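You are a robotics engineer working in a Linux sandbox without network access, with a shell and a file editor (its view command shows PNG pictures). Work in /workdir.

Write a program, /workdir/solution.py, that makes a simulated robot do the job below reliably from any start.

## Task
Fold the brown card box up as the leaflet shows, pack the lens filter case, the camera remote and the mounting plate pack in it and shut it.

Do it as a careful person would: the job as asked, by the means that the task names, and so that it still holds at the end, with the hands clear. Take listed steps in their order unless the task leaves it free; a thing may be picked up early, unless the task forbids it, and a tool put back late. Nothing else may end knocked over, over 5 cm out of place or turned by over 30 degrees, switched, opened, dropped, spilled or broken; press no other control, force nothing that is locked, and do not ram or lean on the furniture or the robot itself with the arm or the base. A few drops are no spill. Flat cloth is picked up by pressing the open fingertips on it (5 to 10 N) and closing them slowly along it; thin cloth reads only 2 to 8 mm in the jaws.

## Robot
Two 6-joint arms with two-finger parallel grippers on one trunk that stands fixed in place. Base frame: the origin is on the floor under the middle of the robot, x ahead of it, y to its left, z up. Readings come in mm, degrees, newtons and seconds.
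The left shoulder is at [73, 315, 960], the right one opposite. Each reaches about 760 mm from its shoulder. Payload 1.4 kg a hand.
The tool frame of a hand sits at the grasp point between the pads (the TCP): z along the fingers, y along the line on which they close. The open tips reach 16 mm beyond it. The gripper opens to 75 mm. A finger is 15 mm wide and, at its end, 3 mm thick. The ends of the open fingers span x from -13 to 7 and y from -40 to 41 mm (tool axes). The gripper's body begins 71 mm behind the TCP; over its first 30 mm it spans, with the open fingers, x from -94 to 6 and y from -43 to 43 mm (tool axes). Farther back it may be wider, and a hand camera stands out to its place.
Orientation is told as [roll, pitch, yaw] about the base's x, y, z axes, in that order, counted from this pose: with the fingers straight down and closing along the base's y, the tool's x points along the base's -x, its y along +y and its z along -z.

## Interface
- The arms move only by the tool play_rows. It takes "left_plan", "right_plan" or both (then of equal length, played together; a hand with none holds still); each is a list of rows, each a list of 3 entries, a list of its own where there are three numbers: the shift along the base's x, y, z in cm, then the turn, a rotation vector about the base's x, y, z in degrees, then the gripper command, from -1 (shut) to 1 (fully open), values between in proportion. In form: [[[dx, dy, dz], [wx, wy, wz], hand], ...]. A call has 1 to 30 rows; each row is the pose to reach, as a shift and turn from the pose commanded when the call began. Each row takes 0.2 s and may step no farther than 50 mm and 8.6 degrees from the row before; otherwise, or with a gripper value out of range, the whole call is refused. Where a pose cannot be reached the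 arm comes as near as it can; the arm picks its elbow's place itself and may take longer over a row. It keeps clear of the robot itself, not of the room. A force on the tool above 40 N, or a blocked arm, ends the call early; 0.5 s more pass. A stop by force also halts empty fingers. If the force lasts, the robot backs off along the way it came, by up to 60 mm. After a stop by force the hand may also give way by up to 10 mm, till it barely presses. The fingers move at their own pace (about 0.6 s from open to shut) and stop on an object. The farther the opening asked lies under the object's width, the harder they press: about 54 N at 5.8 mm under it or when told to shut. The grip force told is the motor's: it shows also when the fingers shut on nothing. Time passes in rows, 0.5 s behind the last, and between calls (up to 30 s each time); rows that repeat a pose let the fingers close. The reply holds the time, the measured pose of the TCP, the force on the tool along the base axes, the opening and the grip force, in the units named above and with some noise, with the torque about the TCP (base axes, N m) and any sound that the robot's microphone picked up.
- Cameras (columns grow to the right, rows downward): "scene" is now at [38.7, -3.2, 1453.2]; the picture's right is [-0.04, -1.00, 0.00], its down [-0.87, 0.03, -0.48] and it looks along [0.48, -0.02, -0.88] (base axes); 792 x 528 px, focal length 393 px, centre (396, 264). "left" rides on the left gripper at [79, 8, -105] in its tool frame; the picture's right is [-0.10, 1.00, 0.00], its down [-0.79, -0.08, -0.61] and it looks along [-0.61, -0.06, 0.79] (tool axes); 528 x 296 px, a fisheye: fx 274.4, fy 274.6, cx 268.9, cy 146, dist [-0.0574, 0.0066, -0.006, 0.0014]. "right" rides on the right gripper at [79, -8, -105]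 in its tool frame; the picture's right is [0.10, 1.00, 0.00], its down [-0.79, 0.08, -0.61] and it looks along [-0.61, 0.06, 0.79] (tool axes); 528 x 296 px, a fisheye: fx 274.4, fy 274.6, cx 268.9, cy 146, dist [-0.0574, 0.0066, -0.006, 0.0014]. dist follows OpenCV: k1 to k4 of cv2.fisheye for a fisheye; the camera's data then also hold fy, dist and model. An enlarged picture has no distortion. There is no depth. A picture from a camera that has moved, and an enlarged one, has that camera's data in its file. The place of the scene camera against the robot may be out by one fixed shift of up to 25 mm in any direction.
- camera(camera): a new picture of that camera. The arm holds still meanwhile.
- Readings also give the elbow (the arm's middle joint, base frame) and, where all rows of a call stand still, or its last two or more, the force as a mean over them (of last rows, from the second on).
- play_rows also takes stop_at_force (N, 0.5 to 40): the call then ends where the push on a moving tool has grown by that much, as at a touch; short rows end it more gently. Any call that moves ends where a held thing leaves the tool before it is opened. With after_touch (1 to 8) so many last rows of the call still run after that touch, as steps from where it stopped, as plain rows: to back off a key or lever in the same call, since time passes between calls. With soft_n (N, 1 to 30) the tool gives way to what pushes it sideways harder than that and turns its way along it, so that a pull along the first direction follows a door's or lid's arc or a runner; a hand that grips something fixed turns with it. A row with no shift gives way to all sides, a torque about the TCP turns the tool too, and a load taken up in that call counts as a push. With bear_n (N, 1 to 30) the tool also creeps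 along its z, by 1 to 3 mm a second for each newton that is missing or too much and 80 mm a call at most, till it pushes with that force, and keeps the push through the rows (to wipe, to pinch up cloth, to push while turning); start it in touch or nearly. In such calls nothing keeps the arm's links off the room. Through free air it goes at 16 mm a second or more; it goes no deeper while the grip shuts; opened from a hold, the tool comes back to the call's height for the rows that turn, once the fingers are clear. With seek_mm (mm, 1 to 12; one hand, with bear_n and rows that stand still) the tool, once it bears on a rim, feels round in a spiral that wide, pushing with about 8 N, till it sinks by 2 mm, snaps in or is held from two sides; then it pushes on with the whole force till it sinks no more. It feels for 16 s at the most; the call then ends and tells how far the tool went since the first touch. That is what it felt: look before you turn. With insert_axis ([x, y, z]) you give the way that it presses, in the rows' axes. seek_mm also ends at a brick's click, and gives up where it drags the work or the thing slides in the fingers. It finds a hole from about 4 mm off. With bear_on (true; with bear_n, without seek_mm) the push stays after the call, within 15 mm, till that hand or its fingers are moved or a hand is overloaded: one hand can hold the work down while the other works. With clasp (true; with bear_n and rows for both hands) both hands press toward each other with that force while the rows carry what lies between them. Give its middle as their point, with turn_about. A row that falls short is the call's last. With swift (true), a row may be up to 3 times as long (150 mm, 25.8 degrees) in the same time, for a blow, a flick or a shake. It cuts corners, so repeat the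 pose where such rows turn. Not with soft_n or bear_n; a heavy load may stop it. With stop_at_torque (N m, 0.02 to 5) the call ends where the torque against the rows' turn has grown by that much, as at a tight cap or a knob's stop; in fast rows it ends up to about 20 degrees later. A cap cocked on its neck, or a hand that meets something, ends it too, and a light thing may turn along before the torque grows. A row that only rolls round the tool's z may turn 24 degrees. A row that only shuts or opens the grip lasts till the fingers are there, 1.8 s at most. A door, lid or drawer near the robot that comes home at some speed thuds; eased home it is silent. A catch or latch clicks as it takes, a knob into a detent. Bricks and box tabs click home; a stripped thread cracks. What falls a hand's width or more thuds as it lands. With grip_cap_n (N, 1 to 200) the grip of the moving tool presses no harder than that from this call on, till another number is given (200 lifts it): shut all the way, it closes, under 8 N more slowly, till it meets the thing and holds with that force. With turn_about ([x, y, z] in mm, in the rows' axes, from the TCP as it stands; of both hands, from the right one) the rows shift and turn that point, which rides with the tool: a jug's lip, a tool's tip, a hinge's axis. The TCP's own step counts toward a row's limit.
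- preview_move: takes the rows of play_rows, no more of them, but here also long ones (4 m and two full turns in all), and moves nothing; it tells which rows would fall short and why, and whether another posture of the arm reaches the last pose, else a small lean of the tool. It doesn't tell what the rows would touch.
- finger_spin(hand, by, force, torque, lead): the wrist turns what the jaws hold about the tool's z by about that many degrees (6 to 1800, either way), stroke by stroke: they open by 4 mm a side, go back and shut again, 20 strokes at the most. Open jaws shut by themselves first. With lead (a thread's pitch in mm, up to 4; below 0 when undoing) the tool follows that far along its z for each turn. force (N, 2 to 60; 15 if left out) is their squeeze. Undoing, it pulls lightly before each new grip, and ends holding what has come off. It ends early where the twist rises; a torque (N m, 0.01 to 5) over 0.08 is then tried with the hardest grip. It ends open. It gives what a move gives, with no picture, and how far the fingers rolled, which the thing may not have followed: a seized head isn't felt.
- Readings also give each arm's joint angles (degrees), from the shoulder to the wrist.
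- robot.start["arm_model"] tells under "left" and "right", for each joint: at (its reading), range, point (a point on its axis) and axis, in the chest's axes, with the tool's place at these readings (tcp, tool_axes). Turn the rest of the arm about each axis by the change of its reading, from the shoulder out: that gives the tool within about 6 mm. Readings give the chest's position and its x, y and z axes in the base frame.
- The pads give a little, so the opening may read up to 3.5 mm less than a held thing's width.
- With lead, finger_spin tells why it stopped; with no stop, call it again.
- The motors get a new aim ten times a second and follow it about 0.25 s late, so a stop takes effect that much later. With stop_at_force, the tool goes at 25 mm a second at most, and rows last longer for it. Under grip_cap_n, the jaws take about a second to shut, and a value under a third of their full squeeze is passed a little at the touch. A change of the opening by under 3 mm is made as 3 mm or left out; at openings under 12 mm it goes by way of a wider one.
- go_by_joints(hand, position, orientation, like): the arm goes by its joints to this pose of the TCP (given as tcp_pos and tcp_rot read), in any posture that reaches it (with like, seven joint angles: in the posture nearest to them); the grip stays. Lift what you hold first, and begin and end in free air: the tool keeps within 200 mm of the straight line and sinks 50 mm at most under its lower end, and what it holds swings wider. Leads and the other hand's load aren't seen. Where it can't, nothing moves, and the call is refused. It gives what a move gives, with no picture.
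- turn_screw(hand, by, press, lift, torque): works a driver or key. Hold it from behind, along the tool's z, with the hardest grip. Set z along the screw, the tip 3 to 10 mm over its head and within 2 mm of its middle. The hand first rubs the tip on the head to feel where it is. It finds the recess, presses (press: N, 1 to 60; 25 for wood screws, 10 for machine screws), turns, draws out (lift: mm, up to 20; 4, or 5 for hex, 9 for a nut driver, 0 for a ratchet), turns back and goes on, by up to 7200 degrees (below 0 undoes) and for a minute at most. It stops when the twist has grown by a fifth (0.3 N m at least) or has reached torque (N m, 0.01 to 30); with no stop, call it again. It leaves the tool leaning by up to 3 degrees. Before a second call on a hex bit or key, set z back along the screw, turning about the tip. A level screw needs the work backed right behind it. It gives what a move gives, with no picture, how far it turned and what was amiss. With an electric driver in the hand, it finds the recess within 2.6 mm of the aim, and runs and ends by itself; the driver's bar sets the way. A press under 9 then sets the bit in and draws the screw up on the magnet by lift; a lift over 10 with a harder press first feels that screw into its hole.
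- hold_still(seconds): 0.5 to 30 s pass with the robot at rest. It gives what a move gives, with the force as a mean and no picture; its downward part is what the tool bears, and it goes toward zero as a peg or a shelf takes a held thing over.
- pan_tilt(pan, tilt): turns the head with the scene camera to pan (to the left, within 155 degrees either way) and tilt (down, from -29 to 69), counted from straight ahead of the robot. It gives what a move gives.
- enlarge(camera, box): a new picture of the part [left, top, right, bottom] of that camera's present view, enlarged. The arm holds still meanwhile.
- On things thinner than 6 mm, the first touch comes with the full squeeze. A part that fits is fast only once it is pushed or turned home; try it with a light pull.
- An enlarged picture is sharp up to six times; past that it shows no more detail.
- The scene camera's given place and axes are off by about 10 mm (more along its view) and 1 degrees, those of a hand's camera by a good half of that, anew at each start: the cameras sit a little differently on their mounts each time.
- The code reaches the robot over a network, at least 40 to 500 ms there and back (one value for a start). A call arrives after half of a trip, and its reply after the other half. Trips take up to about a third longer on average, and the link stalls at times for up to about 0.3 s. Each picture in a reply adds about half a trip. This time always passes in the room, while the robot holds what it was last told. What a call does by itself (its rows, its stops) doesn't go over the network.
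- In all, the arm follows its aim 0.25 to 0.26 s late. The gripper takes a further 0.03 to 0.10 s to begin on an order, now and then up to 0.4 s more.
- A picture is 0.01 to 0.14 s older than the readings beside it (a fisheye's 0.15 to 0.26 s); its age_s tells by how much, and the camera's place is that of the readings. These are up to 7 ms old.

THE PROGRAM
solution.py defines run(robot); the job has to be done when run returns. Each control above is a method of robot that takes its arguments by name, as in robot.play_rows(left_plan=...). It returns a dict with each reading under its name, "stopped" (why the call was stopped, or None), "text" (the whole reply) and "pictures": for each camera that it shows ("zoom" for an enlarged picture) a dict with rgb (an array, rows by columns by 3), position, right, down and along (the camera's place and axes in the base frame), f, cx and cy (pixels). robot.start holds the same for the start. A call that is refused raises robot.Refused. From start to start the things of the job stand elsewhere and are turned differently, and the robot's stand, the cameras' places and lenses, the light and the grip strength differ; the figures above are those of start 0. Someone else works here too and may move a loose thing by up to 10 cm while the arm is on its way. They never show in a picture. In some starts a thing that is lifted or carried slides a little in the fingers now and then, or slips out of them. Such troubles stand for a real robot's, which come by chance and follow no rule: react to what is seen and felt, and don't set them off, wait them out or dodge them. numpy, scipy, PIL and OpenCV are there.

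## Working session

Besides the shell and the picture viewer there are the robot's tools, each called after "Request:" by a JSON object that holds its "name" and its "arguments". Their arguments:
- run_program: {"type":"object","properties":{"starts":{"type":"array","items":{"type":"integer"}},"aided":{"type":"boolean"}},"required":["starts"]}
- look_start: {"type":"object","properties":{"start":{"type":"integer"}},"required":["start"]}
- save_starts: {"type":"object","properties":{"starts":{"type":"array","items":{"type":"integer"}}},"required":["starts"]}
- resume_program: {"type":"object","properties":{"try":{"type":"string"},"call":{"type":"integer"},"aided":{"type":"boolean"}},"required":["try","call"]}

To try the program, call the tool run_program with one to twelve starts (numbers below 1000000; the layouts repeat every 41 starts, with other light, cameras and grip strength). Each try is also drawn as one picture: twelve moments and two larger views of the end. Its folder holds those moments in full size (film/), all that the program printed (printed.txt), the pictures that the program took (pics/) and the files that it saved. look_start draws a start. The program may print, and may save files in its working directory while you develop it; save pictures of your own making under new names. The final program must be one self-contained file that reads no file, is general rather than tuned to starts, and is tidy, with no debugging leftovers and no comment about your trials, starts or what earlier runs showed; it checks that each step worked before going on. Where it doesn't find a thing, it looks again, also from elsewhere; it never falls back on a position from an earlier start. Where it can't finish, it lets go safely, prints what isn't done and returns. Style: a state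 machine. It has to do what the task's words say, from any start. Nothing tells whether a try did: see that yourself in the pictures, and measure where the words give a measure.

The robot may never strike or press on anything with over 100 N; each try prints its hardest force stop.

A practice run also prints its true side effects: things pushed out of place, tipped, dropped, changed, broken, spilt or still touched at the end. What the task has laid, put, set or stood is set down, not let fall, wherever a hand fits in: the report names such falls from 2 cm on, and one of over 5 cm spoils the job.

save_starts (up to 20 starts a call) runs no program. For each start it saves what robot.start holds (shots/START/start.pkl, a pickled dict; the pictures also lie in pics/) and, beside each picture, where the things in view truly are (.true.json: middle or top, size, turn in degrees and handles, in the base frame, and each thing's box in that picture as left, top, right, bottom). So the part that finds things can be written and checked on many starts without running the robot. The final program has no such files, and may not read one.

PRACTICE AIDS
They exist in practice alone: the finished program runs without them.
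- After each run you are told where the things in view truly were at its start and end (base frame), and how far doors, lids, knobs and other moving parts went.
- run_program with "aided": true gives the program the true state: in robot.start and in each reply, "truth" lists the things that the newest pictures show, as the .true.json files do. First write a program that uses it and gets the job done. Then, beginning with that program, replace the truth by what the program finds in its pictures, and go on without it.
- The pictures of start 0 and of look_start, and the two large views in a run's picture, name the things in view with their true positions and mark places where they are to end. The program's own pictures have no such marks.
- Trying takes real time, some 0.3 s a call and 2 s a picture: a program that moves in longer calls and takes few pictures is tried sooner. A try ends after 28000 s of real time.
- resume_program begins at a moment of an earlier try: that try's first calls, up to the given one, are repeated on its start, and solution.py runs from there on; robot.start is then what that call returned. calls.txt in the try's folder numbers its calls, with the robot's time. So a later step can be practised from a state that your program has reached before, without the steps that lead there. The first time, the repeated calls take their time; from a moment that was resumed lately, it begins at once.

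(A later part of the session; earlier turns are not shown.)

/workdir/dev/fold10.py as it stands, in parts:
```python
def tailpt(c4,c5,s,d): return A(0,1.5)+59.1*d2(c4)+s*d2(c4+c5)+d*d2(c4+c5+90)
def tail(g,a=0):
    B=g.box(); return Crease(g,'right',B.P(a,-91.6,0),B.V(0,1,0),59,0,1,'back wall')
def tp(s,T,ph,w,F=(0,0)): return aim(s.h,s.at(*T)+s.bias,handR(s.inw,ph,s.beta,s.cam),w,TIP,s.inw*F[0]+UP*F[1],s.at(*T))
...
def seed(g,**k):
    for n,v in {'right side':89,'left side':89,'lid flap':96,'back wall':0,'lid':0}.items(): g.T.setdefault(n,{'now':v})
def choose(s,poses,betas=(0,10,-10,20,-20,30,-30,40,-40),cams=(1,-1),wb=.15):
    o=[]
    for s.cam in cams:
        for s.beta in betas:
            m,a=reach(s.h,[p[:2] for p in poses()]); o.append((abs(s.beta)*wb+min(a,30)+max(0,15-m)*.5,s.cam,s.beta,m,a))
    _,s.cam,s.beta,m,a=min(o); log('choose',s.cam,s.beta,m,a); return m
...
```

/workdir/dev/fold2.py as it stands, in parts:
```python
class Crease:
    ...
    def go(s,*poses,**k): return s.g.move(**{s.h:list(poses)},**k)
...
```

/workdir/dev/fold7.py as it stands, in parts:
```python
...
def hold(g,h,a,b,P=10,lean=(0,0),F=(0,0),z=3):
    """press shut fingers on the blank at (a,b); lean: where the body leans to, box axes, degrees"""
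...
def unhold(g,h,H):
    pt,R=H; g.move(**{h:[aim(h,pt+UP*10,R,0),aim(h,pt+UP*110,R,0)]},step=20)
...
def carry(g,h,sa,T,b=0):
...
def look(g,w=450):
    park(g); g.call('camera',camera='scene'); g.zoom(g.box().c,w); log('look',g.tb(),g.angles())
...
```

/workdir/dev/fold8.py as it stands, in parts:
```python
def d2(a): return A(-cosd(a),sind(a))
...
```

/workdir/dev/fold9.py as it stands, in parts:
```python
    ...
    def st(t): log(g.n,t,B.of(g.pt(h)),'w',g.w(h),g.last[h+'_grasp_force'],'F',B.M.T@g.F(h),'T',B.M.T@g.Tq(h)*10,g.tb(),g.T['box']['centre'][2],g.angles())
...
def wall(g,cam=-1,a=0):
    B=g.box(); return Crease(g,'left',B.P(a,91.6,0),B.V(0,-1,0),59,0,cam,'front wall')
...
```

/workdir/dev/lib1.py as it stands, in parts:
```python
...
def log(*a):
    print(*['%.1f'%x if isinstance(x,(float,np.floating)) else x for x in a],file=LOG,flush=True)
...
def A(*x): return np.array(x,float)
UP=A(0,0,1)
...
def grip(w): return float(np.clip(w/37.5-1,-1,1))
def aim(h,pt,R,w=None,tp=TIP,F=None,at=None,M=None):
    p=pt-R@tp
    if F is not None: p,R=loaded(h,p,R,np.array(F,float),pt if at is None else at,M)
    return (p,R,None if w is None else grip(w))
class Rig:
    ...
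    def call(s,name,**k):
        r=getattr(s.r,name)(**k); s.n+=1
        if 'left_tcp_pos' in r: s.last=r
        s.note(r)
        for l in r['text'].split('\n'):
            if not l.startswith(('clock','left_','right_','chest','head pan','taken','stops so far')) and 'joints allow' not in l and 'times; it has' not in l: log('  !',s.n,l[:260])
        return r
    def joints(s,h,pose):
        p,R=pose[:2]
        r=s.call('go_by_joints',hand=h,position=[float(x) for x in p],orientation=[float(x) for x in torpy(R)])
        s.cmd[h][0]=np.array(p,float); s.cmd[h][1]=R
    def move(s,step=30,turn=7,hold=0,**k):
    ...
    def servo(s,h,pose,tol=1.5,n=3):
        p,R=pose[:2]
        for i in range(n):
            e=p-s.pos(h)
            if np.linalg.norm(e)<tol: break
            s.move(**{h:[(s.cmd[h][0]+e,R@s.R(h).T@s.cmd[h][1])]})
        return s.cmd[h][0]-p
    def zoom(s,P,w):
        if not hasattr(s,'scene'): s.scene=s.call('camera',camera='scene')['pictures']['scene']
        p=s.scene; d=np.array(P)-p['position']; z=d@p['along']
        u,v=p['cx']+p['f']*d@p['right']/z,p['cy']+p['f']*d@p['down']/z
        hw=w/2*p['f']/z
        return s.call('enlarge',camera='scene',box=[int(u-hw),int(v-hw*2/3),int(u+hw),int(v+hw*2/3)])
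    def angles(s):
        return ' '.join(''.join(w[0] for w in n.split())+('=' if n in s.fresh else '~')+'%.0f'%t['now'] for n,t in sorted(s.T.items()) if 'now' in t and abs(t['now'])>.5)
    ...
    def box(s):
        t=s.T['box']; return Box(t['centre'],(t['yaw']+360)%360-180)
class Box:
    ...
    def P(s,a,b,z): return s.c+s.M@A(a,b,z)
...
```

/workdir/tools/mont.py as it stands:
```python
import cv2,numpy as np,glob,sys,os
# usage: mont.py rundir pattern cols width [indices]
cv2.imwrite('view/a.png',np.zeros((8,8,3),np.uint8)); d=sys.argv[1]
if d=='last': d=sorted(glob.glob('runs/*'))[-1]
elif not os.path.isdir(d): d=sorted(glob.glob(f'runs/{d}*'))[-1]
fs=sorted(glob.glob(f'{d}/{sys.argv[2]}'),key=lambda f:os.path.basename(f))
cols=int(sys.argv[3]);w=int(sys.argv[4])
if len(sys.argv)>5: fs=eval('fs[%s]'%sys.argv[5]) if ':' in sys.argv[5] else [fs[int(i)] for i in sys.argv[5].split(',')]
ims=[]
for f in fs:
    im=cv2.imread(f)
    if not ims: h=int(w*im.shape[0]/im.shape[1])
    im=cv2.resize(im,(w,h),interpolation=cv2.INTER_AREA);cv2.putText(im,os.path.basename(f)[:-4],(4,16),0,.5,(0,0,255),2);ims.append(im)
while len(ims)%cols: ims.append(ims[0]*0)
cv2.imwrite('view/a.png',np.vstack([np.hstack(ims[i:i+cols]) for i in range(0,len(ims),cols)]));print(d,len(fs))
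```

View /workdir/view/a.png

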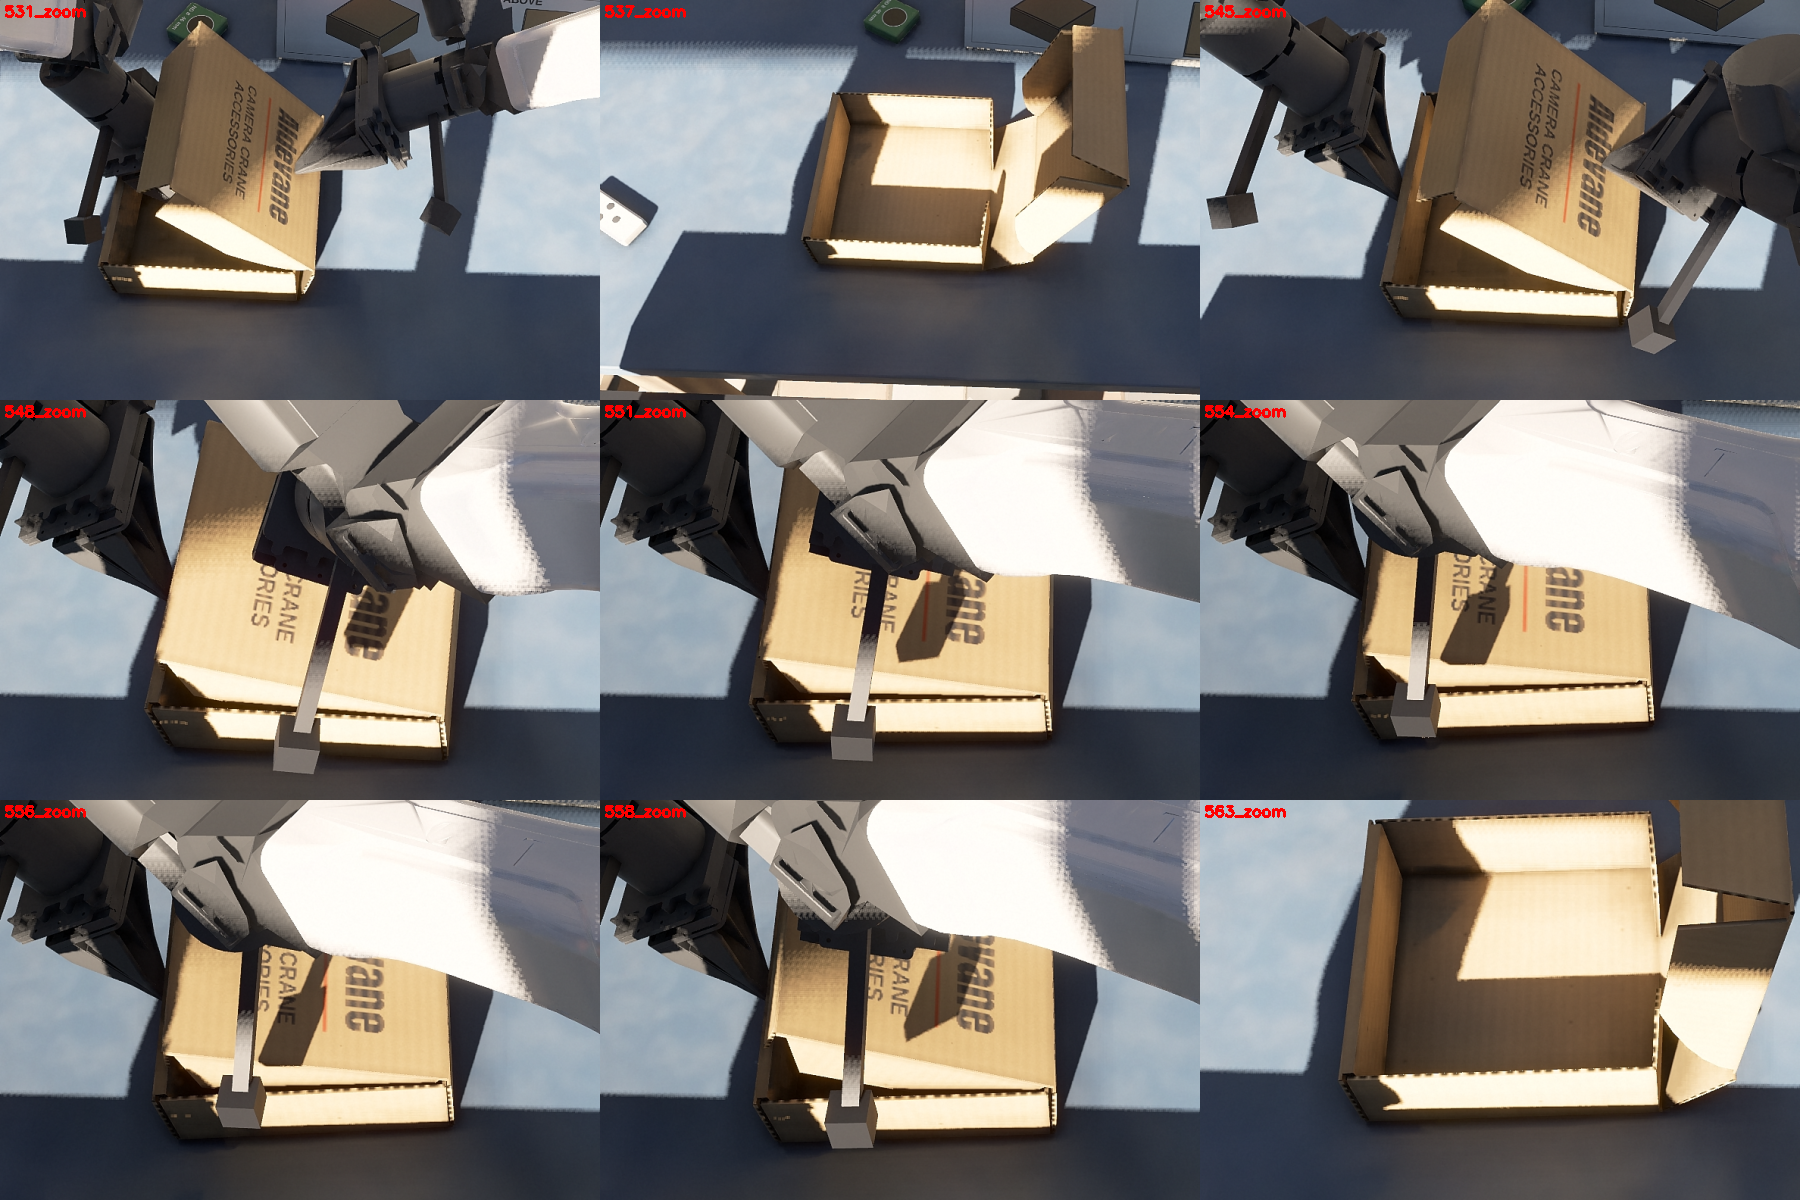

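```bash
cd /workdir; cat >> dev/fold10.py <<'E'
def shut(g):
    s=tail(g); B=g.box(); f=wall(g,cam=-1)
    def stop(u,z,F=0,ph=-28): return tp(f,A(u,z),ph,0,(F,0))
    choose(f,lambda:[stop(-5,45),stop(-20,110),stop(12,75,0,-45)])
    g.joints('left',stop(-25,110)); f.go(stop(-15,45),hold=1); f.bias=g.servo('left',stop(-15,45),n=1); f.go(stop(-4,45))
    def q(c5,r,ph,F,T=0): return tp(s,tailpt(90,c5,r,-4),ph,0,F*d2(180+c5)+T*d2(90+c5))
    choose(s,lambda:[tp(s,A(-120,100),-50,0),q(40,70,-45,0),q(60,100,-30,0),q(90,120,-25,0)])
    g.joints('right',tp(s,A(-170,200),-20,0)); s.go(tp(s,A(-120,110),-50,0),tp(s,A(-60,110),-50,0,(1,0)),q(35,75,-45,2),step=20); s.st('up')
    for cc in((45,54),(62,68,73)):
        s.go(*[q(x,np.interp(x,(35,70),(75,115)),np.interp(x,(35,90),(-45,-25)),np.interp(x,(35,70),(2.5,2)),.5) for x in cc],step=12,hold=1); s.st('c5 %d'%cc[-1])
    g.zoom(B.P(0,0,60),400)
    f.go(stop(-12,50),stop(-15,80,0,-45),stop(0,76,0,-45),stop(14,76,2,-45),step=12,hold=2); f.st('poke'); g.zoom(B.P(0,0,60),400)
    s.go(q(79,115,-27,2),hold=2); s.st('in')
    f.go(stop(-20,85,0,-45),stop(-60,150))
    s.go(q(85,115,-25,3),q(90,115,-25,4),hold=2); s.st('down'); g.zoom(B.P(0,0,60),400)
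    s.go(q(90,115,-25,12),hold=10); s.st('press'); g.zoom(B.P(0,0,60),400)
    s.go(q(90,115,-25,0),q(80,115,-25,0),step=6,hold=2); s.st('off'); g.zoom(B.P(0,0,60),400)
    s.go(q(60,115,-25,0),step=10); s.st('off')
    look(g,400)
E
cat > dev/e22.py <<'E'
def run(robot):
    g=Rig(robot); seed(g); g.call('camera',camera='scene')
    try:
        shut(g)
    except robot.Refused as e: log('REFUSED',e)
    print(g.angles())
E
tools/mk dev/e22.py
```

```text
(no output)
```

Request:
{"name": "resume_program", "arguments": {"try": "059_start14", "call": 500, "aided": true}}

```text
start 14: the program ran to its end; ended at 823 s after 26 calls; force stops 0; side effects: none; picture: runs/060_start14/film.png
truly, at the start (base frame, mm): brown card box middle [355.0, 134.0, 741.0], turned -170.0 degrees; lens filter case middle [676.0, 185.0, 748.0], turned 150.0 degrees; brown card box inside top [356.0, 132.0, 743.0], turned -170.0 degrees; camera remote middle [378.0, 469.0, 748.0], turned -31.0 degrees; mounting plate pack middle [622.0, -454.0, 748.0], turned -9.0 degrees; brown card box right back ear middle [257.0, -4.0, 741.0], turned to 0.0 degrees (shut 90.0, open 0.0); brown card box front wall middle [334.0, 253.0, 741.0], turned to -0.0 degrees (shut 90.0, open 0.0); brown card box right lid wing middle [290.0, -123.0, 741.0], turned to 0.0 degrees (shut 90.0, open 0.0); brown card box wall top middle [328.0, 285.0, 741.0], turned to -0.0 degrees (shut 90.0, open 0.0); brown card box back wall middle [377.0, 14.0, 741.0], turned to -0.0 degrees (shut 90.0, open 0.0); brown card box inner wall middle [322.0, 317.0, 741.0], turned to -0.0 degrees (shut 90.0, open 0.0); brown card box right front ear middle [215.0, 228.0, 741.0], turned to -0.0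 degrees (shut 90.0, open 0.0); brown card box lid middle [397.0, -100.0, 741.0], turned to 0.0 degrees (shut 90.0, open 0.0); brown card box left front ear middle [453.0, 271.0, 741.0], turned to -0.0 degrees (shut 90.0, open 0.0); brown card box right side middle [236.0, 112.0, 741.0], turned to 0.0 degrees (shut 90.0, open 0.0); brown card box left side middle [474.0, 155.0, 741.0], turned to 0.0 degrees (shut 90.0, open 0.0)
truly, at the end (base frame, mm): brown card box middle [436.0, 152.0, 741.0], turned -174.0 degrees; lens filter case middle [676.0, 185.0, 748.0], turned 150.0 degrees; brown card box inside top [436.0, 150.0, 743.0], turned -174.0 degrees; camera remote middle [378.0, 469.0, 748.0], turned -31.0 degrees; mounting plate pack middle [622.0, -454.0, 748.0], turned -9.0 degrees; brown card box lid flap middle [431.0, 205.0, 881.0], turned to 95.4 degrees (shut 90.0, open 0.0); brown card box wall top middle [428.0, 240.0, 801.0], turned to 83.1 degrees (shut 90.0, open 0.0); brown card box front wall middle [427.0, 243.0, 771.0], turned to 89.6 degrees (shut 90.0, open 0.0); brown card box inner wall middle [428.0, 236.0, 772.0], turned to 96.2 degrees (shut 90.0, open 0.0); brown card box right lid wing middle [353.0, 132.0, 835.0], turned to 96.9 degrees (shut 90.0, open 0.0); brown card box right side middle [345.0, 143.0, 771.0], turned to 90.0 degrees (shut 90.0, open 0.0); brown card box lid middle [439.0, 123.0, 851.0], turned to 60.3 degrees (shut 90.0, open 0.0)
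truly, parts that move: brown card box right back ear turns from 90 (shut) to 0 (open) degrees: 0 at the start, 0 to 90 on the way, 89.3 at the end; brown card box front wall turns from 90 (shut) to 0 (open) degrees: -0 at the start, -0 to 89.6 on the way, 89.6 at the end; brown card box right lid wing turns from 90 (shut) to 0 (open) degrees: 0 at the start, 0 to 97 on the way, 96.9 at the end; brown card box wall top turns from 90 (shut) to 0 (open) degrees: -0 at the start, -0 to 83.3 on the way, 83.1 at the end; brown card box back wall turns from 90 (shut) to 0 (open) degrees: -0 at the start, -0 to 90.4 on the way, 85.3 at the end; brown card box inner wall turns from 90 (shut) to 0 (open) degrees: -0 at the start, -0 to 96.2 on the way, 96.2 at the end; brown card box right front ear turns from 90 (shut) to 0 (open) degrees: -0 at the start, -0 to 89.6 on the way, 89.6 at the end; brown card box lid turns from 90 (shut) to 0 (open) degrees: 0 at the start, 0 to 91.9 on the way, 60.3 at the end
bw~85 fw=90 iw=96 lbe~89 llw~96 ls~90 l=60 lf=95 rbe~89 rfe~90 rlw=97 rs=90 wt=83
```

```bash
cd /workdir; tools/S; python3 tools/mont.py last 'pics/*zoom.png' 3 500 -6:
```

```text
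runs/060_start14
choose -1 0 32.2 8.8
choose 1 30 47.6 10.8
7 up [ 39.1   5.8 119.9] [ 39.1   5.8 119.9] phi -44.7 w 0.0 gf 40.7 F [-0.8  1.7  0.4] T 0.00 [431.0, 143.0] y4 t0 bw=82 llw=96 l=50 lf=95 rlw=97
8 c5 54 [ 76.2   5.9 116.8] [ 76.2   5.9 116.8] phi -37.8 w 0.0 gf 40.1 F [-3.1  2.2  0.6] T 0.00 [431.0, 143.0] y4 t0 bw=90 llw=96 l=59 lf=95 rlw=97
9 c5 73 [102.8  -1.1 104.3] [102.8  -1.1 104.3] phi -31.1 w 0.0 gf 40.1 F [-3.5  0.   4.4] T 0.08 [436.0, 147.0] y6 t0 bw=90 llw=96 l=72 lf=95 rlw=97
12 poke [15.6 -3.  72.1] [15.6 -3.  72.1] phi -45.5 w 0.0 gf 40.0 F [-1.6  0.6 -0.8] T -0.00 [435.0, 149.0] y6 t0 bw=90 llw=96 l=73 lf=117 rlw=97
14 in [110.3  -1.6  95.4] [110.3  -1.6  95.4] phi -27.6 w 0.0 gf 39.9 F [-3.   0.7  2.9] T -0.02 [436.0, 151.0] y6 t0 bw=90 llw=96 l=78 lf=130 rlw=97
16 down [111.9   0.   72.2] [111.9   0.   72.2] phi -24.9 w 0.0 gf 40.5 F [-3.5  2.1  6.4] T -0.04 [436.0, 151.0] y6 t0 bw=90 llw=96 l=92 lf=96 rlw=97
18 press [111.2   2.4  68.4] [111.2   2.4  68.4] phi -24.3 w 0.0 gf 40.2 F [-1.3  1.5 13.5] T -0.00 [436.0, 151.0] y6 t0 bw=90 llw=96 l=92 lf=96 rlw=97
20 off [112.9  -1.6  81.9] [112.9  -1.6  81.9] phi -25.0 w 0.0 gf 40.0 F [-0.6  0.2 -0.6] T -0.07 [436.0, 152.0] y6 t0 bw=89 llw=96 l=89 lf=95 rlw=97
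22 off [ 99.3  -0.6 120.2] [ 99.3  -0.6 120.2] phi -24.9 w 0.0 gf 40.0 F [ 2.7 -2.6  0.6] T -0.03 [436.0, 152.0] y6 t0 bw=85 llw=96 l=69 lf=95 rlw=97
look [436.0, 152.0] y6 t0 bw~85 llw~96 l=60 lf=95 rlw=97
526 822.9 s enlarge
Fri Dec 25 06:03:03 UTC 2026
runs/060_start14 6
```

View /workdir/view/a.png

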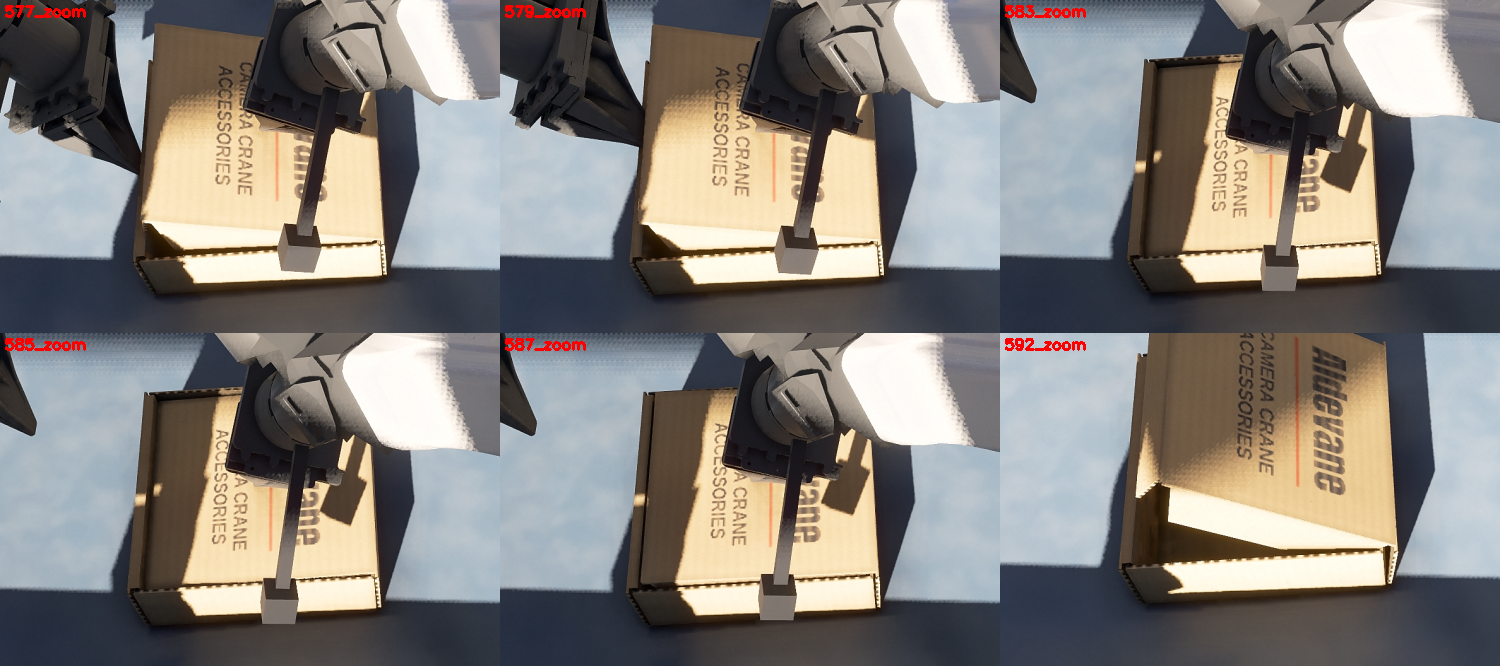

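```bash
cd /workdir; cat >> dev/fold10.py <<'E'
def backwall(g,top=58):
    s=tail(g); f=g.T['lid flap']['now']; B=g.box()
    H=hold(g,'left',0,25,12,(0,25))
    def p(th,r,w,F=0): c5=min(th*.42,8); return tp(s,tailpt(th-c5,c5,173,0)+r*d2(th+f),th+f-90-th*.08,w,F*d2(th+90))
    choose(s,lambda:[p(0,80,0),p(0,26,0),p(25,26,0),p(top,26,0),p(20,75,0)])
    g.joints('right',p(0,80,40)); s.go(p(0,70,40),hold=1); s.bias=g.servo('right',p(0,70,40),n=1)
    s.go(p(0,26,40),hold=1); s.go(p(0,26,0),hold=2,grip_cap_n=200); s.st('grip')
    s.go(*[p(t,26,0,1.5) for t in np.linspace(0,top,9)[1:]],step=25,hold=5); s.st('lift')
    r=(top-8-14)*.55
    s.go(*[p(t,26,0) for t in np.linspace(top,r,4)[1:]],step=25); s.go((None,None,grip(30)),p(r,75,30)); s.st('free')
    def q(th,F=0,k=0):
        T=tailpt(th,0,173,-2)-42*d2(max(th,44))+k*d2(th); return tp(s,T,-65+max(0,th-44)*.4,0,F*d2(th+90))
    def v(c5,F): return tp(s,tailpt(90,c5,135,-4),-45,0,F*d2(180+c5))
    choose(s,lambda:[q(r-5),q(50),q(90),v(30,0)],cams=(s.cam,))
    e=tailpt(r,0,173,0)
    s.go(tp(s,e+A(-40,70),0,0),tp(s,e+A(-50,0),-55,0),tp(s,e+A(-20,-40),-65,0),q(r-4),hold=1); s.st('behind')
    for cc in((r,30,40,50),(60,70,80,90)):
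        s.go(*[q(x,1.2,(x-r)*.08) for x in cc],step=25); s.st('push')
    s.go(v(12,2.5),v(24,2),v(32,1.5),hold=10); s.st('held'); g.zoom(B.P(0,-100,60),600)
    s.go(v(15,0),*[q(x) for x in(90,75,60)],tp(s,A(-170,220),-20,0)); s.st('back')
    unhold(g,'left',H); look(g,700)
E
cat > dev/e23.py <<'E'
def run(robot):
    g=Rig(robot); seed(g); g.call('camera',camera='scene'); g.T['lid flap']={'now':80}
    try:
        carry(g,'left',-1,Box((410,130),0)); look(g,700)
        backwall(g)
        shut(g)
    except robot.Refused as e: log('REFUSED',e)
    print(g.angles())
E
tools/mk dev/e23.py
```

```text
(no output)
```

Request:
{"name": "resume_program", "arguments": {"try": "054_start14", "call": 356, "aided": true}}

```text
start 14: the program ran to its end; ended at 660 s after 56 calls; force stops 0; side effects: none; picture: runs/061_start14/film.png
truly, at the start (base frame, mm): brown card box middle [355.0, 134.0, 741.0], turned -170.0 degrees; lens filter case middle [676.0, 185.0, 748.0], turned 150.0 degrees; brown card box inside top [356.0, 132.0, 743.0], turned -170.0 degrees; camera remote middle [378.0, 469.0, 748.0], turned -31.0 degrees; mounting plate pack middle [622.0, -454.0, 748.0], turned -9.0 degrees; brown card box right back ear middle [257.0, -4.0, 741.0], turned to 0.0 degrees (shut 90.0, open 0.0); brown card box front wall middle [334.0, 253.0, 741.0], turned to -0.0 degrees (shut 90.0, open 0.0); brown card box right lid wing middle [290.0, -123.0, 741.0], turned to 0.0 degrees (shut 90.0, open 0.0); brown card box wall top middle [328.0, 285.0, 741.0], turned to -0.0 degrees (shut 90.0, open 0.0); brown card box back wall middle [377.0, 14.0, 741.0], turned to -0.0 degrees (shut 90.0, open 0.0); brown card box inner wall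 middle [322.0, 317.0, 741.0], turned to -0.0 degrees (shut 90.0, open 0.0); brown card box right front ear middle [215.0, 228.0, 741.0], turned to -0.0 degrees (shut 90.0, open 0.0); brown card box lid middle [397.0, -100.0, 741.0], turned to 0.0 degrees (shut 90.0, open 0.0); brown card box left front ear middle [453.0, 271.0, 741.0], turned to -0.0 degrees (shut 90.0, open 0.0); brown card box right side middle [236.0, 112.0, 741.0], turned to 0.0 degrees (shut 90.0, open 0.0); brown card box left side middle [474.0, 155.0, 741.0], turned to 0.0 degrees (shut 90.0, open 0.0)
truly, at the end (base frame, mm): brown card box middle [499.0, -56.0, 744.0], turned 147.0 degrees; lens filter case middle [676.0, 185.0, 748.0], turned 150.0 degrees; brown card box inside top [498.0, -57.0, 745.0], turned 147.0 degrees; camera remote middle [378.0, 469.0, 748.0], turned -31.0 degrees; mounting plate pack middle [622.0, -454.0, 748.0], turned -9.0 degrees; brown card box lid flap middle [338.0, -303.0, 874.0], turned to 64.6 degrees (shut 90.0, open 0.0); brown card box lid middle [378.0, -242.0, 807.0], turned to 6.2 degrees (shut 90.0, open 0.0); brown card box left lid wing middle [459.0, -285.0, 828.0], turned to 78.8 degrees (shut 90.0, open 0.0); brown card box right lid wing middle [306.0, -185.0, 828.0], turned to 80.5 degrees (shut 90.0, open 0.0); brown card box back wall middle [434.0, -155.0, 753.0], turned to 24.2 degrees (shut 90.0, open 0.0)
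truly, parts that move: brown card box right back ear turns from 90 (shut) to 0 (open) degrees: 0 at the start, 0 to 86.9 on the way, 86.5 at the end; brown card box front wall turns from 90 (shut) to 0 (open) degrees: -0 at the start, -0 to 89.6 on the way, 89.6 at the end; brown card box right lid wing turns from 90 (shut) to 0 (open) degrees: 0 at the start, 0 to 80.6 on the way, 80.5 at the end; brown card box wall top turns from 90 (shut) to 0 (open) degrees: -0 at the start, -0 to 83.5 on the way, 83.3 at the end; brown card box back wall turns from 90 (shut) to 0 (open) degrees: -0 at the start, -0 to 90.4 on the way, 24.2 at the end; brown card box inner wall turns from 90 (shut) to 0 (open) degrees: -0 at the start, -0 to 96 on the way, 96 at the end; brown card box right front ear turns from 90 (shut) to 0 (open) degrees: -0 at the start, -0 to 89.6 on the way, 89.6 at the end; brown card box lid turns from 90 (shut) to 0 (open) degrees: 0 at the start, -1.5 to 27.6 on the way, 6.2 at the end
bw=24 fw~90 iw~96 lbe~86 llw=79 ls~89 l=6 lf=65 rbe~86 rfe~90 rlw=80 rs~90 wt~83
```

```bash
cd /workdir; tools/S; python3 tools/mont.py last 'pics/*zoom.png' 4 450 -8:
```

```text
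runs/061_start14
carry (15.0, (1, 0))
carried [416.0, 128.0] y1 t0 llw=79 lf~80 rlw=81
look [416.0, 128.0] y1 t0 llw~79 lf=80 rlw=81
hold left 180 [ 5.1 29.7  1.3] [-3.9 -0.2 12.3]
choose 1 40 16.6 12.0
18 grip [-230.1   -2.4   29.8] [-232.2   -2.4   29.5] phi -10.5 w 2.1 gf 53.1 F [1.  0.9 1.1] T -0.01 [419.0, 130.0] y-1 t1 llw=79 lf=79 rlw=80
19 lift [-111.     0.4  206.8] [-112.5    0.4  208.2] phi 42.6 w 2.1 gf 53.2 F [-2.7  0.  -1.4] T -0.02 [420.0, 130.0] y-1 t1 llw=79 l=12 lf=77 rlw=80
21 free [-193.     2.4  138.5] [-222.6    2.4  143.1] phi 8.8 w 30.0 gf 0.1 F [ 0.2  0.9 -0.7] T -0.01 [421.0, 130.0] y-1 t0 llw=79 l=-2 lf=80 rlw=80
choose 1 10 23.3 9.8
22 behind [-193.     1.    29.8] [-193.     1.    29.8] phi -65.0 w 0.0 gf 40.2 F [-0.4 -1.9 -0.5] T -0.04 [422.0, 133.0] y-1 t0 llw=79 lf=80 rlw=80
23 push [-124.4    0.9  144.8] [-124.4    0.9  144.8] phi -63.1 w 0.0 gf 39.8 F [ 0.3 -0.4 -1. ] T -0.04 [422.0, 133.0] y-1 t0 llw=79 l=8 lf=80 rlw=80
24 push [ -0.2   0.5 197.9] [ -0.2   0.5 197.9] phi -47.4 w 0.0 gf 39.9 F [-2.   4.  -0.5] T 0.01 [422.0, 133.0] y-1 t0 bw=80 llw=79 l=10 lf=80 rlw=80
25 held [ 66.9   2.3 175.3] [ 66.9   2.3 175.3] phi -44.7 w 0.0 gf 40.4 F [-2.3  1.3  0.4] T -0.00 [422.0, 133.0] y-1 t0 bw=90 llw=79 l=28 lf=80 rlw=80
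27 back [-168.9    1.3  218.6] [-168.9    1.3  218.6] phi -20.5 w 0.0 gf 40.9 F [-0.9  3.8 -0.7] T -0.06 [422.0, 133.0] y-1 t0 bw=35 llw=79 l=10 lf=80 rlw~80
look [422.0, 133.0] y-1 t0 bw~35 llw~79 l~10 lf=80 rlw=80
choose -1 0 29.3 9.0
choose 1 30 37.0 10.3
38 up [ 41.3   5.6 122.7] [ 41.3   5.6 122.7] phi -45.3 w 0.0 gf 39.8 F [-1.4  2.2  0.2] T -0.01 [425.0, 139.0] y1 t6 bw=24 llw=79 l=9 lf~80 rlw=80
39 c5 54 [ 78.2   7.  117.6] [ 78.2   7.  117.6] phi -38.4 w 0.0 gf 39.9 F [-1.3  0.6  0.1] T 0.00 [425.0, 139.0] y1 t6 bw=24 llw=79 l=9 lf~80 rlw=80
40 c5 73 [106.5   6.6  90.2] [106.5   6.6  90.2] phi -30.7 w 0.0 gf 40.1 F [-1.8  1.3 -0.4] T -0.02 [425.0, 139.0] y1 t6 bw=24 llw=79 l=9 lf~80 rlw=80
42 poke [21.5 -3.4 73.9] [21.5 -3.4 73.9] phi -46.2 w 0.0 gf 40.0 F [-0.3  1.2 -0.2] T 0.01 [425.0, 139.0] y1 t0 bw=25 llw~79 l=9 lf~80 rlw=80
44 in [105.2   7.2  75. ] [105.2   7.2  75. ] phi -25.6 w 0.0 gf 40.2 F [-2.9  1.2  0.9] T -0.04 [425.0, 139.0] y1 t0 bw=25 llw=79 l=9 lf~80 rlw=80
46 down [97.2 13.1 39.4] [97.2 13.1 39.4] phi -21.0 w 0.0 gf 39.9 F [ 0.3 -0.2  1.1] T -0.00 [425.0, 139.0] y1 t0 bw=25 llw=79 l=9 lf~80 rlw=80
48 press [78.5 28.3 14.2] [78.5 28.3 14.2] phi -16.0 w 0.0 gf 40.0 F [-0.9  0.1  4. ] T -0.04 [425.0, 139.0] y1 t0 bw=25 llw=79 l=9 lf~80 rlw=80
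50 off [111.   -0.   78.4] [111.   -0.   78.4] phi -24.5 w 0.0 gf 40.0 F [0.7 0.2 0.1] T -0.01 [425.0, 139.0] y1 t0 bw=25 llw=79 l=9 lf~80 rlw=80
52 off [ 98.7   0.7 118.3] [ 98.7   0.7 118.3] phi -24.9 w 0.0 gf 40.2 F [ 2.1 -0.6  0.1] T -0.02 [425.0, 139.0] y1 t0 bw=25 llw=79 l=9 lf~80 rlw=80
look [499.0, -56.0] y-33 t1 bw=24 llw=79 l=6 lf=65 rlw=80
412 660.2 s enlarge
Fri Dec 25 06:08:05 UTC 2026
runs/061_start14 8
```

View /workdir/view/a.png

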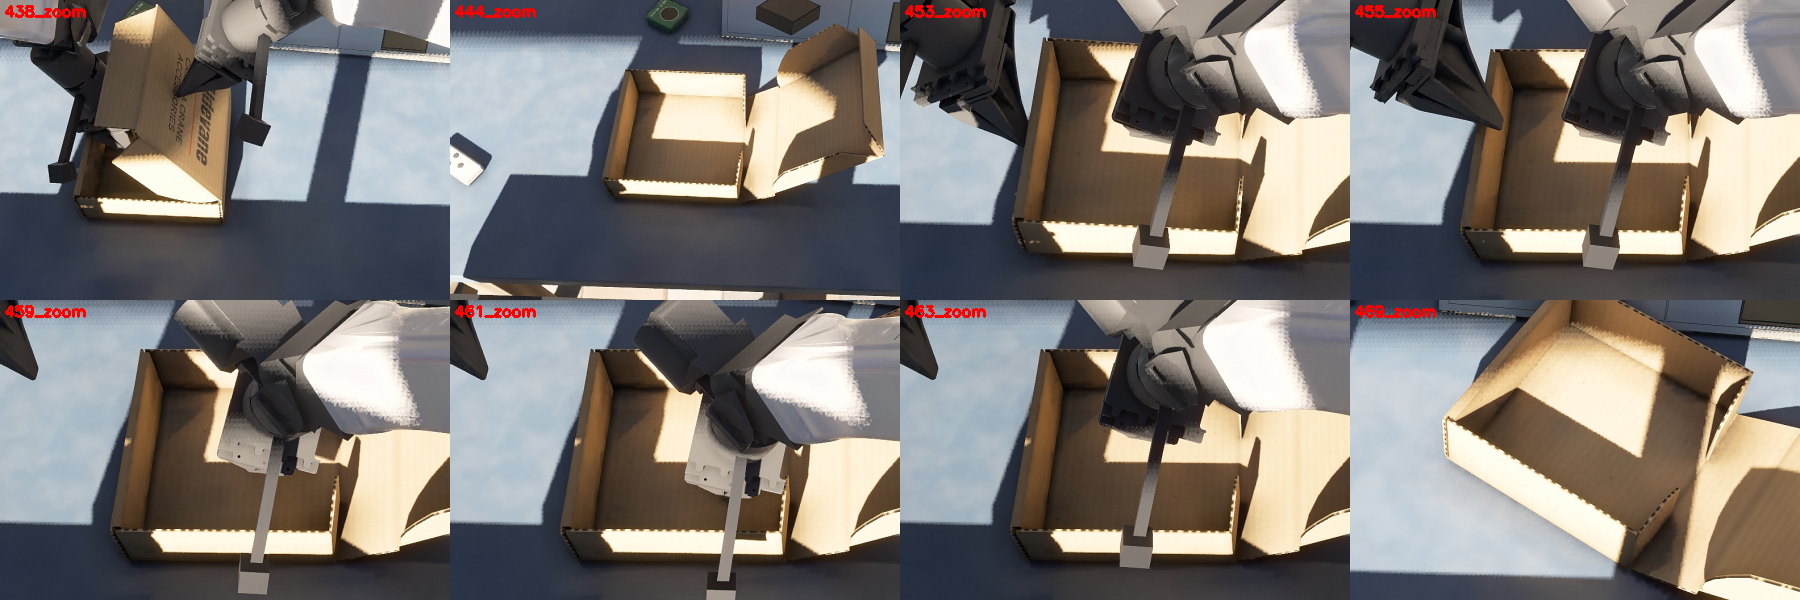

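```bash
cd /workdir; sed -n 384,392p runs/061_start14/calls.txt; cat >> dev/fold10.py <<'E'
def shut(g,r=45):
    s=tail(g); B=g.box(); f=wall(g,cam=-1)
    H=hold(g,'left',0,25,10,(0,25))
    def stop(u,z,F=0,ph=-28): return tp(f,A(u,z),ph,0,(F,0))
    choose(f,lambda:[stop(-5,45),stop(-20,110),stop(12,75,0,-45)])
    def q(th,F=0,k=0):
        T=tailpt(th,0,173,-2)-42*d2(max(th,44))+k*d2(th); return tp(s,T,-65+max(0,th-44)*.4,0,F*d2(th+90))
    def v(c5,F,T=0): return tp(s,tailpt(90,c5,135,-4),np.interp(c5,(20,90),(-45,-20)),0,F*d2(180+c5)+T*d2(90+c5))
    choose(s,lambda:[q(25),q(50),q(90),v(30,0),v(90,0)])
    e=tailpt(r,0,173,0)
    g.joints('right',tp(s,e+A(-80,40),-45,0)); s.go(q(r-18),hold=1); s.st('behind')
    s.go(*[q(x,1.2,(x-r)*.08) for x in np.linspace(r,90,6)],v(12,2),v(24,2),step=25); s.st('up')
    g.move(left=[aim('left',B.P(0,25,15),H[1],0),aim('left',B.P(0,70,95),H[1],0)])
    g.joints('left',stop(-25,100)); f.go(stop(-15,45),hold=1); f.bias=g.servo('left',stop(-15,45),n=1); f.go(stop(-4,45))
    for cc in((34,42),(48,54),(62,68,72)):
        s.go(*[v(x,2,.5) for x in cc],step=12,hold=1); s.st('c5 %d'%cc[-1]); g.zoom(B.P(0,0,60),400)
    f.go(stop(-12,50),stop(-25,80,0,-45),stop(-10,76,0,-45),stop(10,76,2,-45),step=12,hold=2); f.st('poke'); g.zoom(B.P(0,0,60),400)
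    s.go(v(78,2),hold=2); s.st('in')
    f.go(stop(-20,85,0,-45),stop(-60,150))
    s.go(v(85,3),v(90,4),hold=2); s.st('down'); g.zoom(B.P(0,0,60),400)
    s.go(v(90,12),hold=10); s.st('press')
    s.go(v(90,0),v(80,0),step=6,hold=2); s.st('off'); g.zoom(B.P(0,0,60),400)
    s.go((s.g.cmd['right'][0]+UP*120,None),step=15); s.st('off')
    look(g,400)
E
tools/mk dev/e22.py
```

```text
384 622.0 s play_rows
385 623.4 s go_by_joints
386 624.8 s go_by_joints
387 625.0 s camera
388 625.2 s enlarge
389 626.5 s go_by_joints
390 627.9 s play_rows
391 628.8 s play_rows
392 629.7 s play_rows
```

Request:
{"name": "resume_program", "arguments": {"try": "061_start14", "call": 388, "aided": true}}

```text
start 14: the program ran to its end; ended at 672 s after 33 calls; force stops 0; side effects: none; picture: runs/062_start14/film.png
truly, at the start (base frame, mm): brown card box middle [355.0, 134.0, 741.0], turned -170.0 degrees; lens filter case middle [676.0, 185.0, 748.0], turned 150.0 degrees; brown card box inside top [356.0, 132.0, 743.0], turned -170.0 degrees; camera remote middle [378.0, 469.0, 748.0], turned -31.0 degrees; mounting plate pack middle [622.0, -454.0, 748.0], turned -9.0 degrees; brown card box right back ear middle [257.0, -4.0, 741.0], turned to 0.0 degrees (shut 90.0, open 0.0); brown card box front wall middle [334.0, 253.0, 741.0], turned to -0.0 degrees (shut 90.0, open 0.0); brown card box right lid wing middle [290.0, -123.0, 741.0], turned to 0.0 degrees (shut 90.0, open 0.0); brown card box wall top middle [328.0, 285.0, 741.0], turned to -0.0 degrees (shut 90.0, open 0.0); brown card box back wall middle [377.0, 14.0, 741.0], turned to -0.0 degrees (shut 90.0, open 0.0); brown card box inner wall middle [322.0, 317.0, 741.0], turned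 to -0.0 degrees (shut 90.0, open 0.0); brown card box right front ear middle [215.0, 228.0, 741.0], turned to -0.0 degrees (shut 90.0, open 0.0); brown card box lid middle [397.0, -100.0, 741.0], turned to 0.0 degrees (shut 90.0, open 0.0); brown card box left front ear middle [453.0, 271.0, 741.0], turned to -0.0 degrees (shut 90.0, open 0.0); brown card box right side middle [236.0, 112.0, 741.0], turned to 0.0 degrees (shut 90.0, open 0.0); brown card box left side middle [474.0, 155.0, 741.0], turned to 0.0 degrees (shut 90.0, open 0.0)
truly, at the end (base frame, mm): brown card box middle [501.0, 445.0, 741.0], turned 163.0 degrees; lens filter case middle [676.0, 185.0, 748.0], turned 150.0 degrees; brown card box inside top [501.0, 443.0, 743.0], turned 163.0 degrees; camera remote middle [389.0, 548.0, 748.0], turned -27.0 degrees; mounting plate pack middle [622.0, -454.0, 748.0], turned -9.0 degrees; brown card box right lid wing middle [358.0, 280.0, 845.0], turned to 80.5 degrees (shut 90.0, open 0.0); brown card box right side middle [414.0, 471.0, 771.0], turned to 90.1 degrees (shut 90.0, open 0.0); brown card box right back ear middle [416.0, 376.0, 771.0], turned to 86.0 degrees (shut 90.0, open 0.0); brown card box wall top middle [526.0, 530.0, 801.0], turned to 83.3 degrees (shut 90.0, open 0.0); brown card box lid middle [441.0, 244.0, 825.0], turned to 9.8 degrees (shut 90.0, open 0.0); brown card box lid flap middle [426.0, 192.0, 902.0], turned to 81.0 degrees (shut 90.0, open 0.0); brown card box back wall middle [468.0, 332.0, 756.0], turned to 29.5 degrees (shut 90.0, open 0.0); brown card box inner wall middle [525.0, 526.0, 772.0], turned to 95.9 degrees (shut 90.0, open 0.0); brown card box front wall middle [527.0, 533.0, 771.0], turned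 to 89.6 degrees (shut 90.0, open 0.0); brown card box left back ear middle [536.0, 340.0, 772.0], turned to 85.9 degrees (shut 90.0, open 0.0); brown card box left lid wing middle [532.0, 228.0, 845.0], turned to 78.8 degrees (shut 90.0, open 0.0)
truly, parts that move: brown card box right back ear turns from 90 (shut) to 0 (open) degrees: 0 at the start, 0 to 87.7 on the way, 86 at the end; brown card box front wall turns from 90 (shut) to 0 (open) degrees: -0 at the start, -0 to 89.6 on the way, 89.6 at the end; brown card box right lid wing turns from 90 (shut) to 0 (open) degrees: 0 at the start, 0 to 80.6 on the way, 80.5 at the end; brown card box wall top turns from 90 (shut) to 0 (open) degrees: -0 at the start, -0 to 83.5 on the way, 83.3 at the end; brown card box back wall turns from 90 (shut) to 0 (open) degrees: -0 at the start, -0 to 90.4 on the way, 29.5 at the end; brown card box inner wall turns from 90 (shut) to 0 (open) degrees: -0 at the start, -0 to 95.9 on the way, 95.9 at the end; brown card box right front ear turns from 90 (shut) to 0 (open) degrees: -0 at the start, -0 to -0 on the way, -0 at the end; brown card box lid turns from 90 (shut) to 0 (open) degrees: 0 at the start, -1.5 to 33.4 on the way, 9.8 at the end
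bw=30 fw=90 iw=96 lbe=86 llw=79 ls~89 l=10 lf=81 rbe=86 rlw=80 rs=90 wt=83
```

```bash
cd /workdir; tools/S; python3 tools/mont.py last 'pics/*zoom.png' 4 450 -7:
```

```text
runs/062_start14
hold left 180 [ 4.8 29.5  2. ] [-5.6  0.1 11.4]
choose -1 0 29.3 9.0
choose 1 30 32.5 12.1
6 behind [-178.7   -4.    78.4] [-178.7   -4.    78.4] phi -64.8 w 0.0 gf 40.0 F [-0.4 -0.3  0.1] T 0.04 [424.0, 135.0] y-3 t2 bw~34 llw=79 l=10 lf=80 rlw=80
7 up [ 53.1   2.9 186.4] [ 53.1   2.9 186.4] phi -44.2 w 0.0 gf 40.9 F [-1.3  1.6  0.3] T 0.01 [425.0, 136.0] y-3 t2 bw=90 llw=79 l=23 lf=80 rlw=80
13 c5 42 [ 91.4   4.7 164.4] [ 91.4   4.7 164.4] phi -38.3 w 0.0 gf 40.0 F [-1.5  0.9 -0.2] T -0.06 [436.0, 291.0] y-5 t0 bw=56 llw=79 l=14 lf=80 rlw=80
16 c5 54 [113.8   1.3 154. ] [113.8   1.3 154. ] phi -35.2 w 0.0 gf 39.6 F [-0.9  0.8  1. ] T -0.08 [440.0, 317.0] y-5 t0 bw=54 llw=79 l=15 lf=80 rlw=80
18 c5 72 [130.7  -3.6 124.4] [130.7  -3.6 124.4] phi -29.0 w 0.0 gf 40.3 F [-4.   1.6  5. ] T -0.27 [457.0, 375.0] y-7 t0 bw=29 llw=79 l=33 lf=84 rlw=80
20 poke [ 6.1 -0.4 71.4] [ 6.1 -0.4 71.4] phi -44.7 w 0.0 gf 39.4 F [-4.2  1.2  0.3] T 0.00 [468.0, 390.0] y-10 t0 bw=29 llw=79 l=26 lf=88 rlw=80
22 in [117.6   4.7  86.4] [117.6   4.7  86.4] phi -22.3 w 0.0 gf 40.6 F [-3.9  1.2  1.8] T -0.22 [481.0, 407.0] y-13 t1 bw=24 llw=79 l=21 lf=98 rlw=80
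24 down [116.6  12.   39.7] [116.6  12.   39.7] phi -16.2 w 0.0 gf 40.5 F [-1.5  0.7  0.9] T -0.03 [501.0, 443.0] y-16 t10 bw=26 llw=79 l=10 lf=84 rlw=80
26 press [96.2 28.9 11. ] [96.2 28.9 11. ] phi -10.7 w 0.0 gf 40.4 F [-0.1 -0.   4.3] T -0.01 [501.0, 445.0] y-17 t0 bw=30 llw=79 l=10 lf=81 rlw=80
27 off [131.8   1.   83.8] [131.8   1.   83.8] phi -22.9 w 0.0 gf 40.3 F [ 1.8 -0.8 -0.3] T 0.01 [501.0, 445.0] y-17 t0 bw=30 llw=79 l=10 lf=81 rlw=80
29 off [132.1   0.2 209.3] [132.1   0.2 209.3] phi -23.7 w 0.0 gf 40.2 F [-4.1  2.6 -0.3] T 0.02 [501.0, 445.0] y-17 t0 bw=30 llw=79 l=10 lf=81 rlw=80
look [501.0, 445.0] y-17 t0 bw=30 llw=79 l=10 lf=81 rlw=80
421 671.4 s enlarge
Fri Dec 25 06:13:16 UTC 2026
runs/062_start14 7
```

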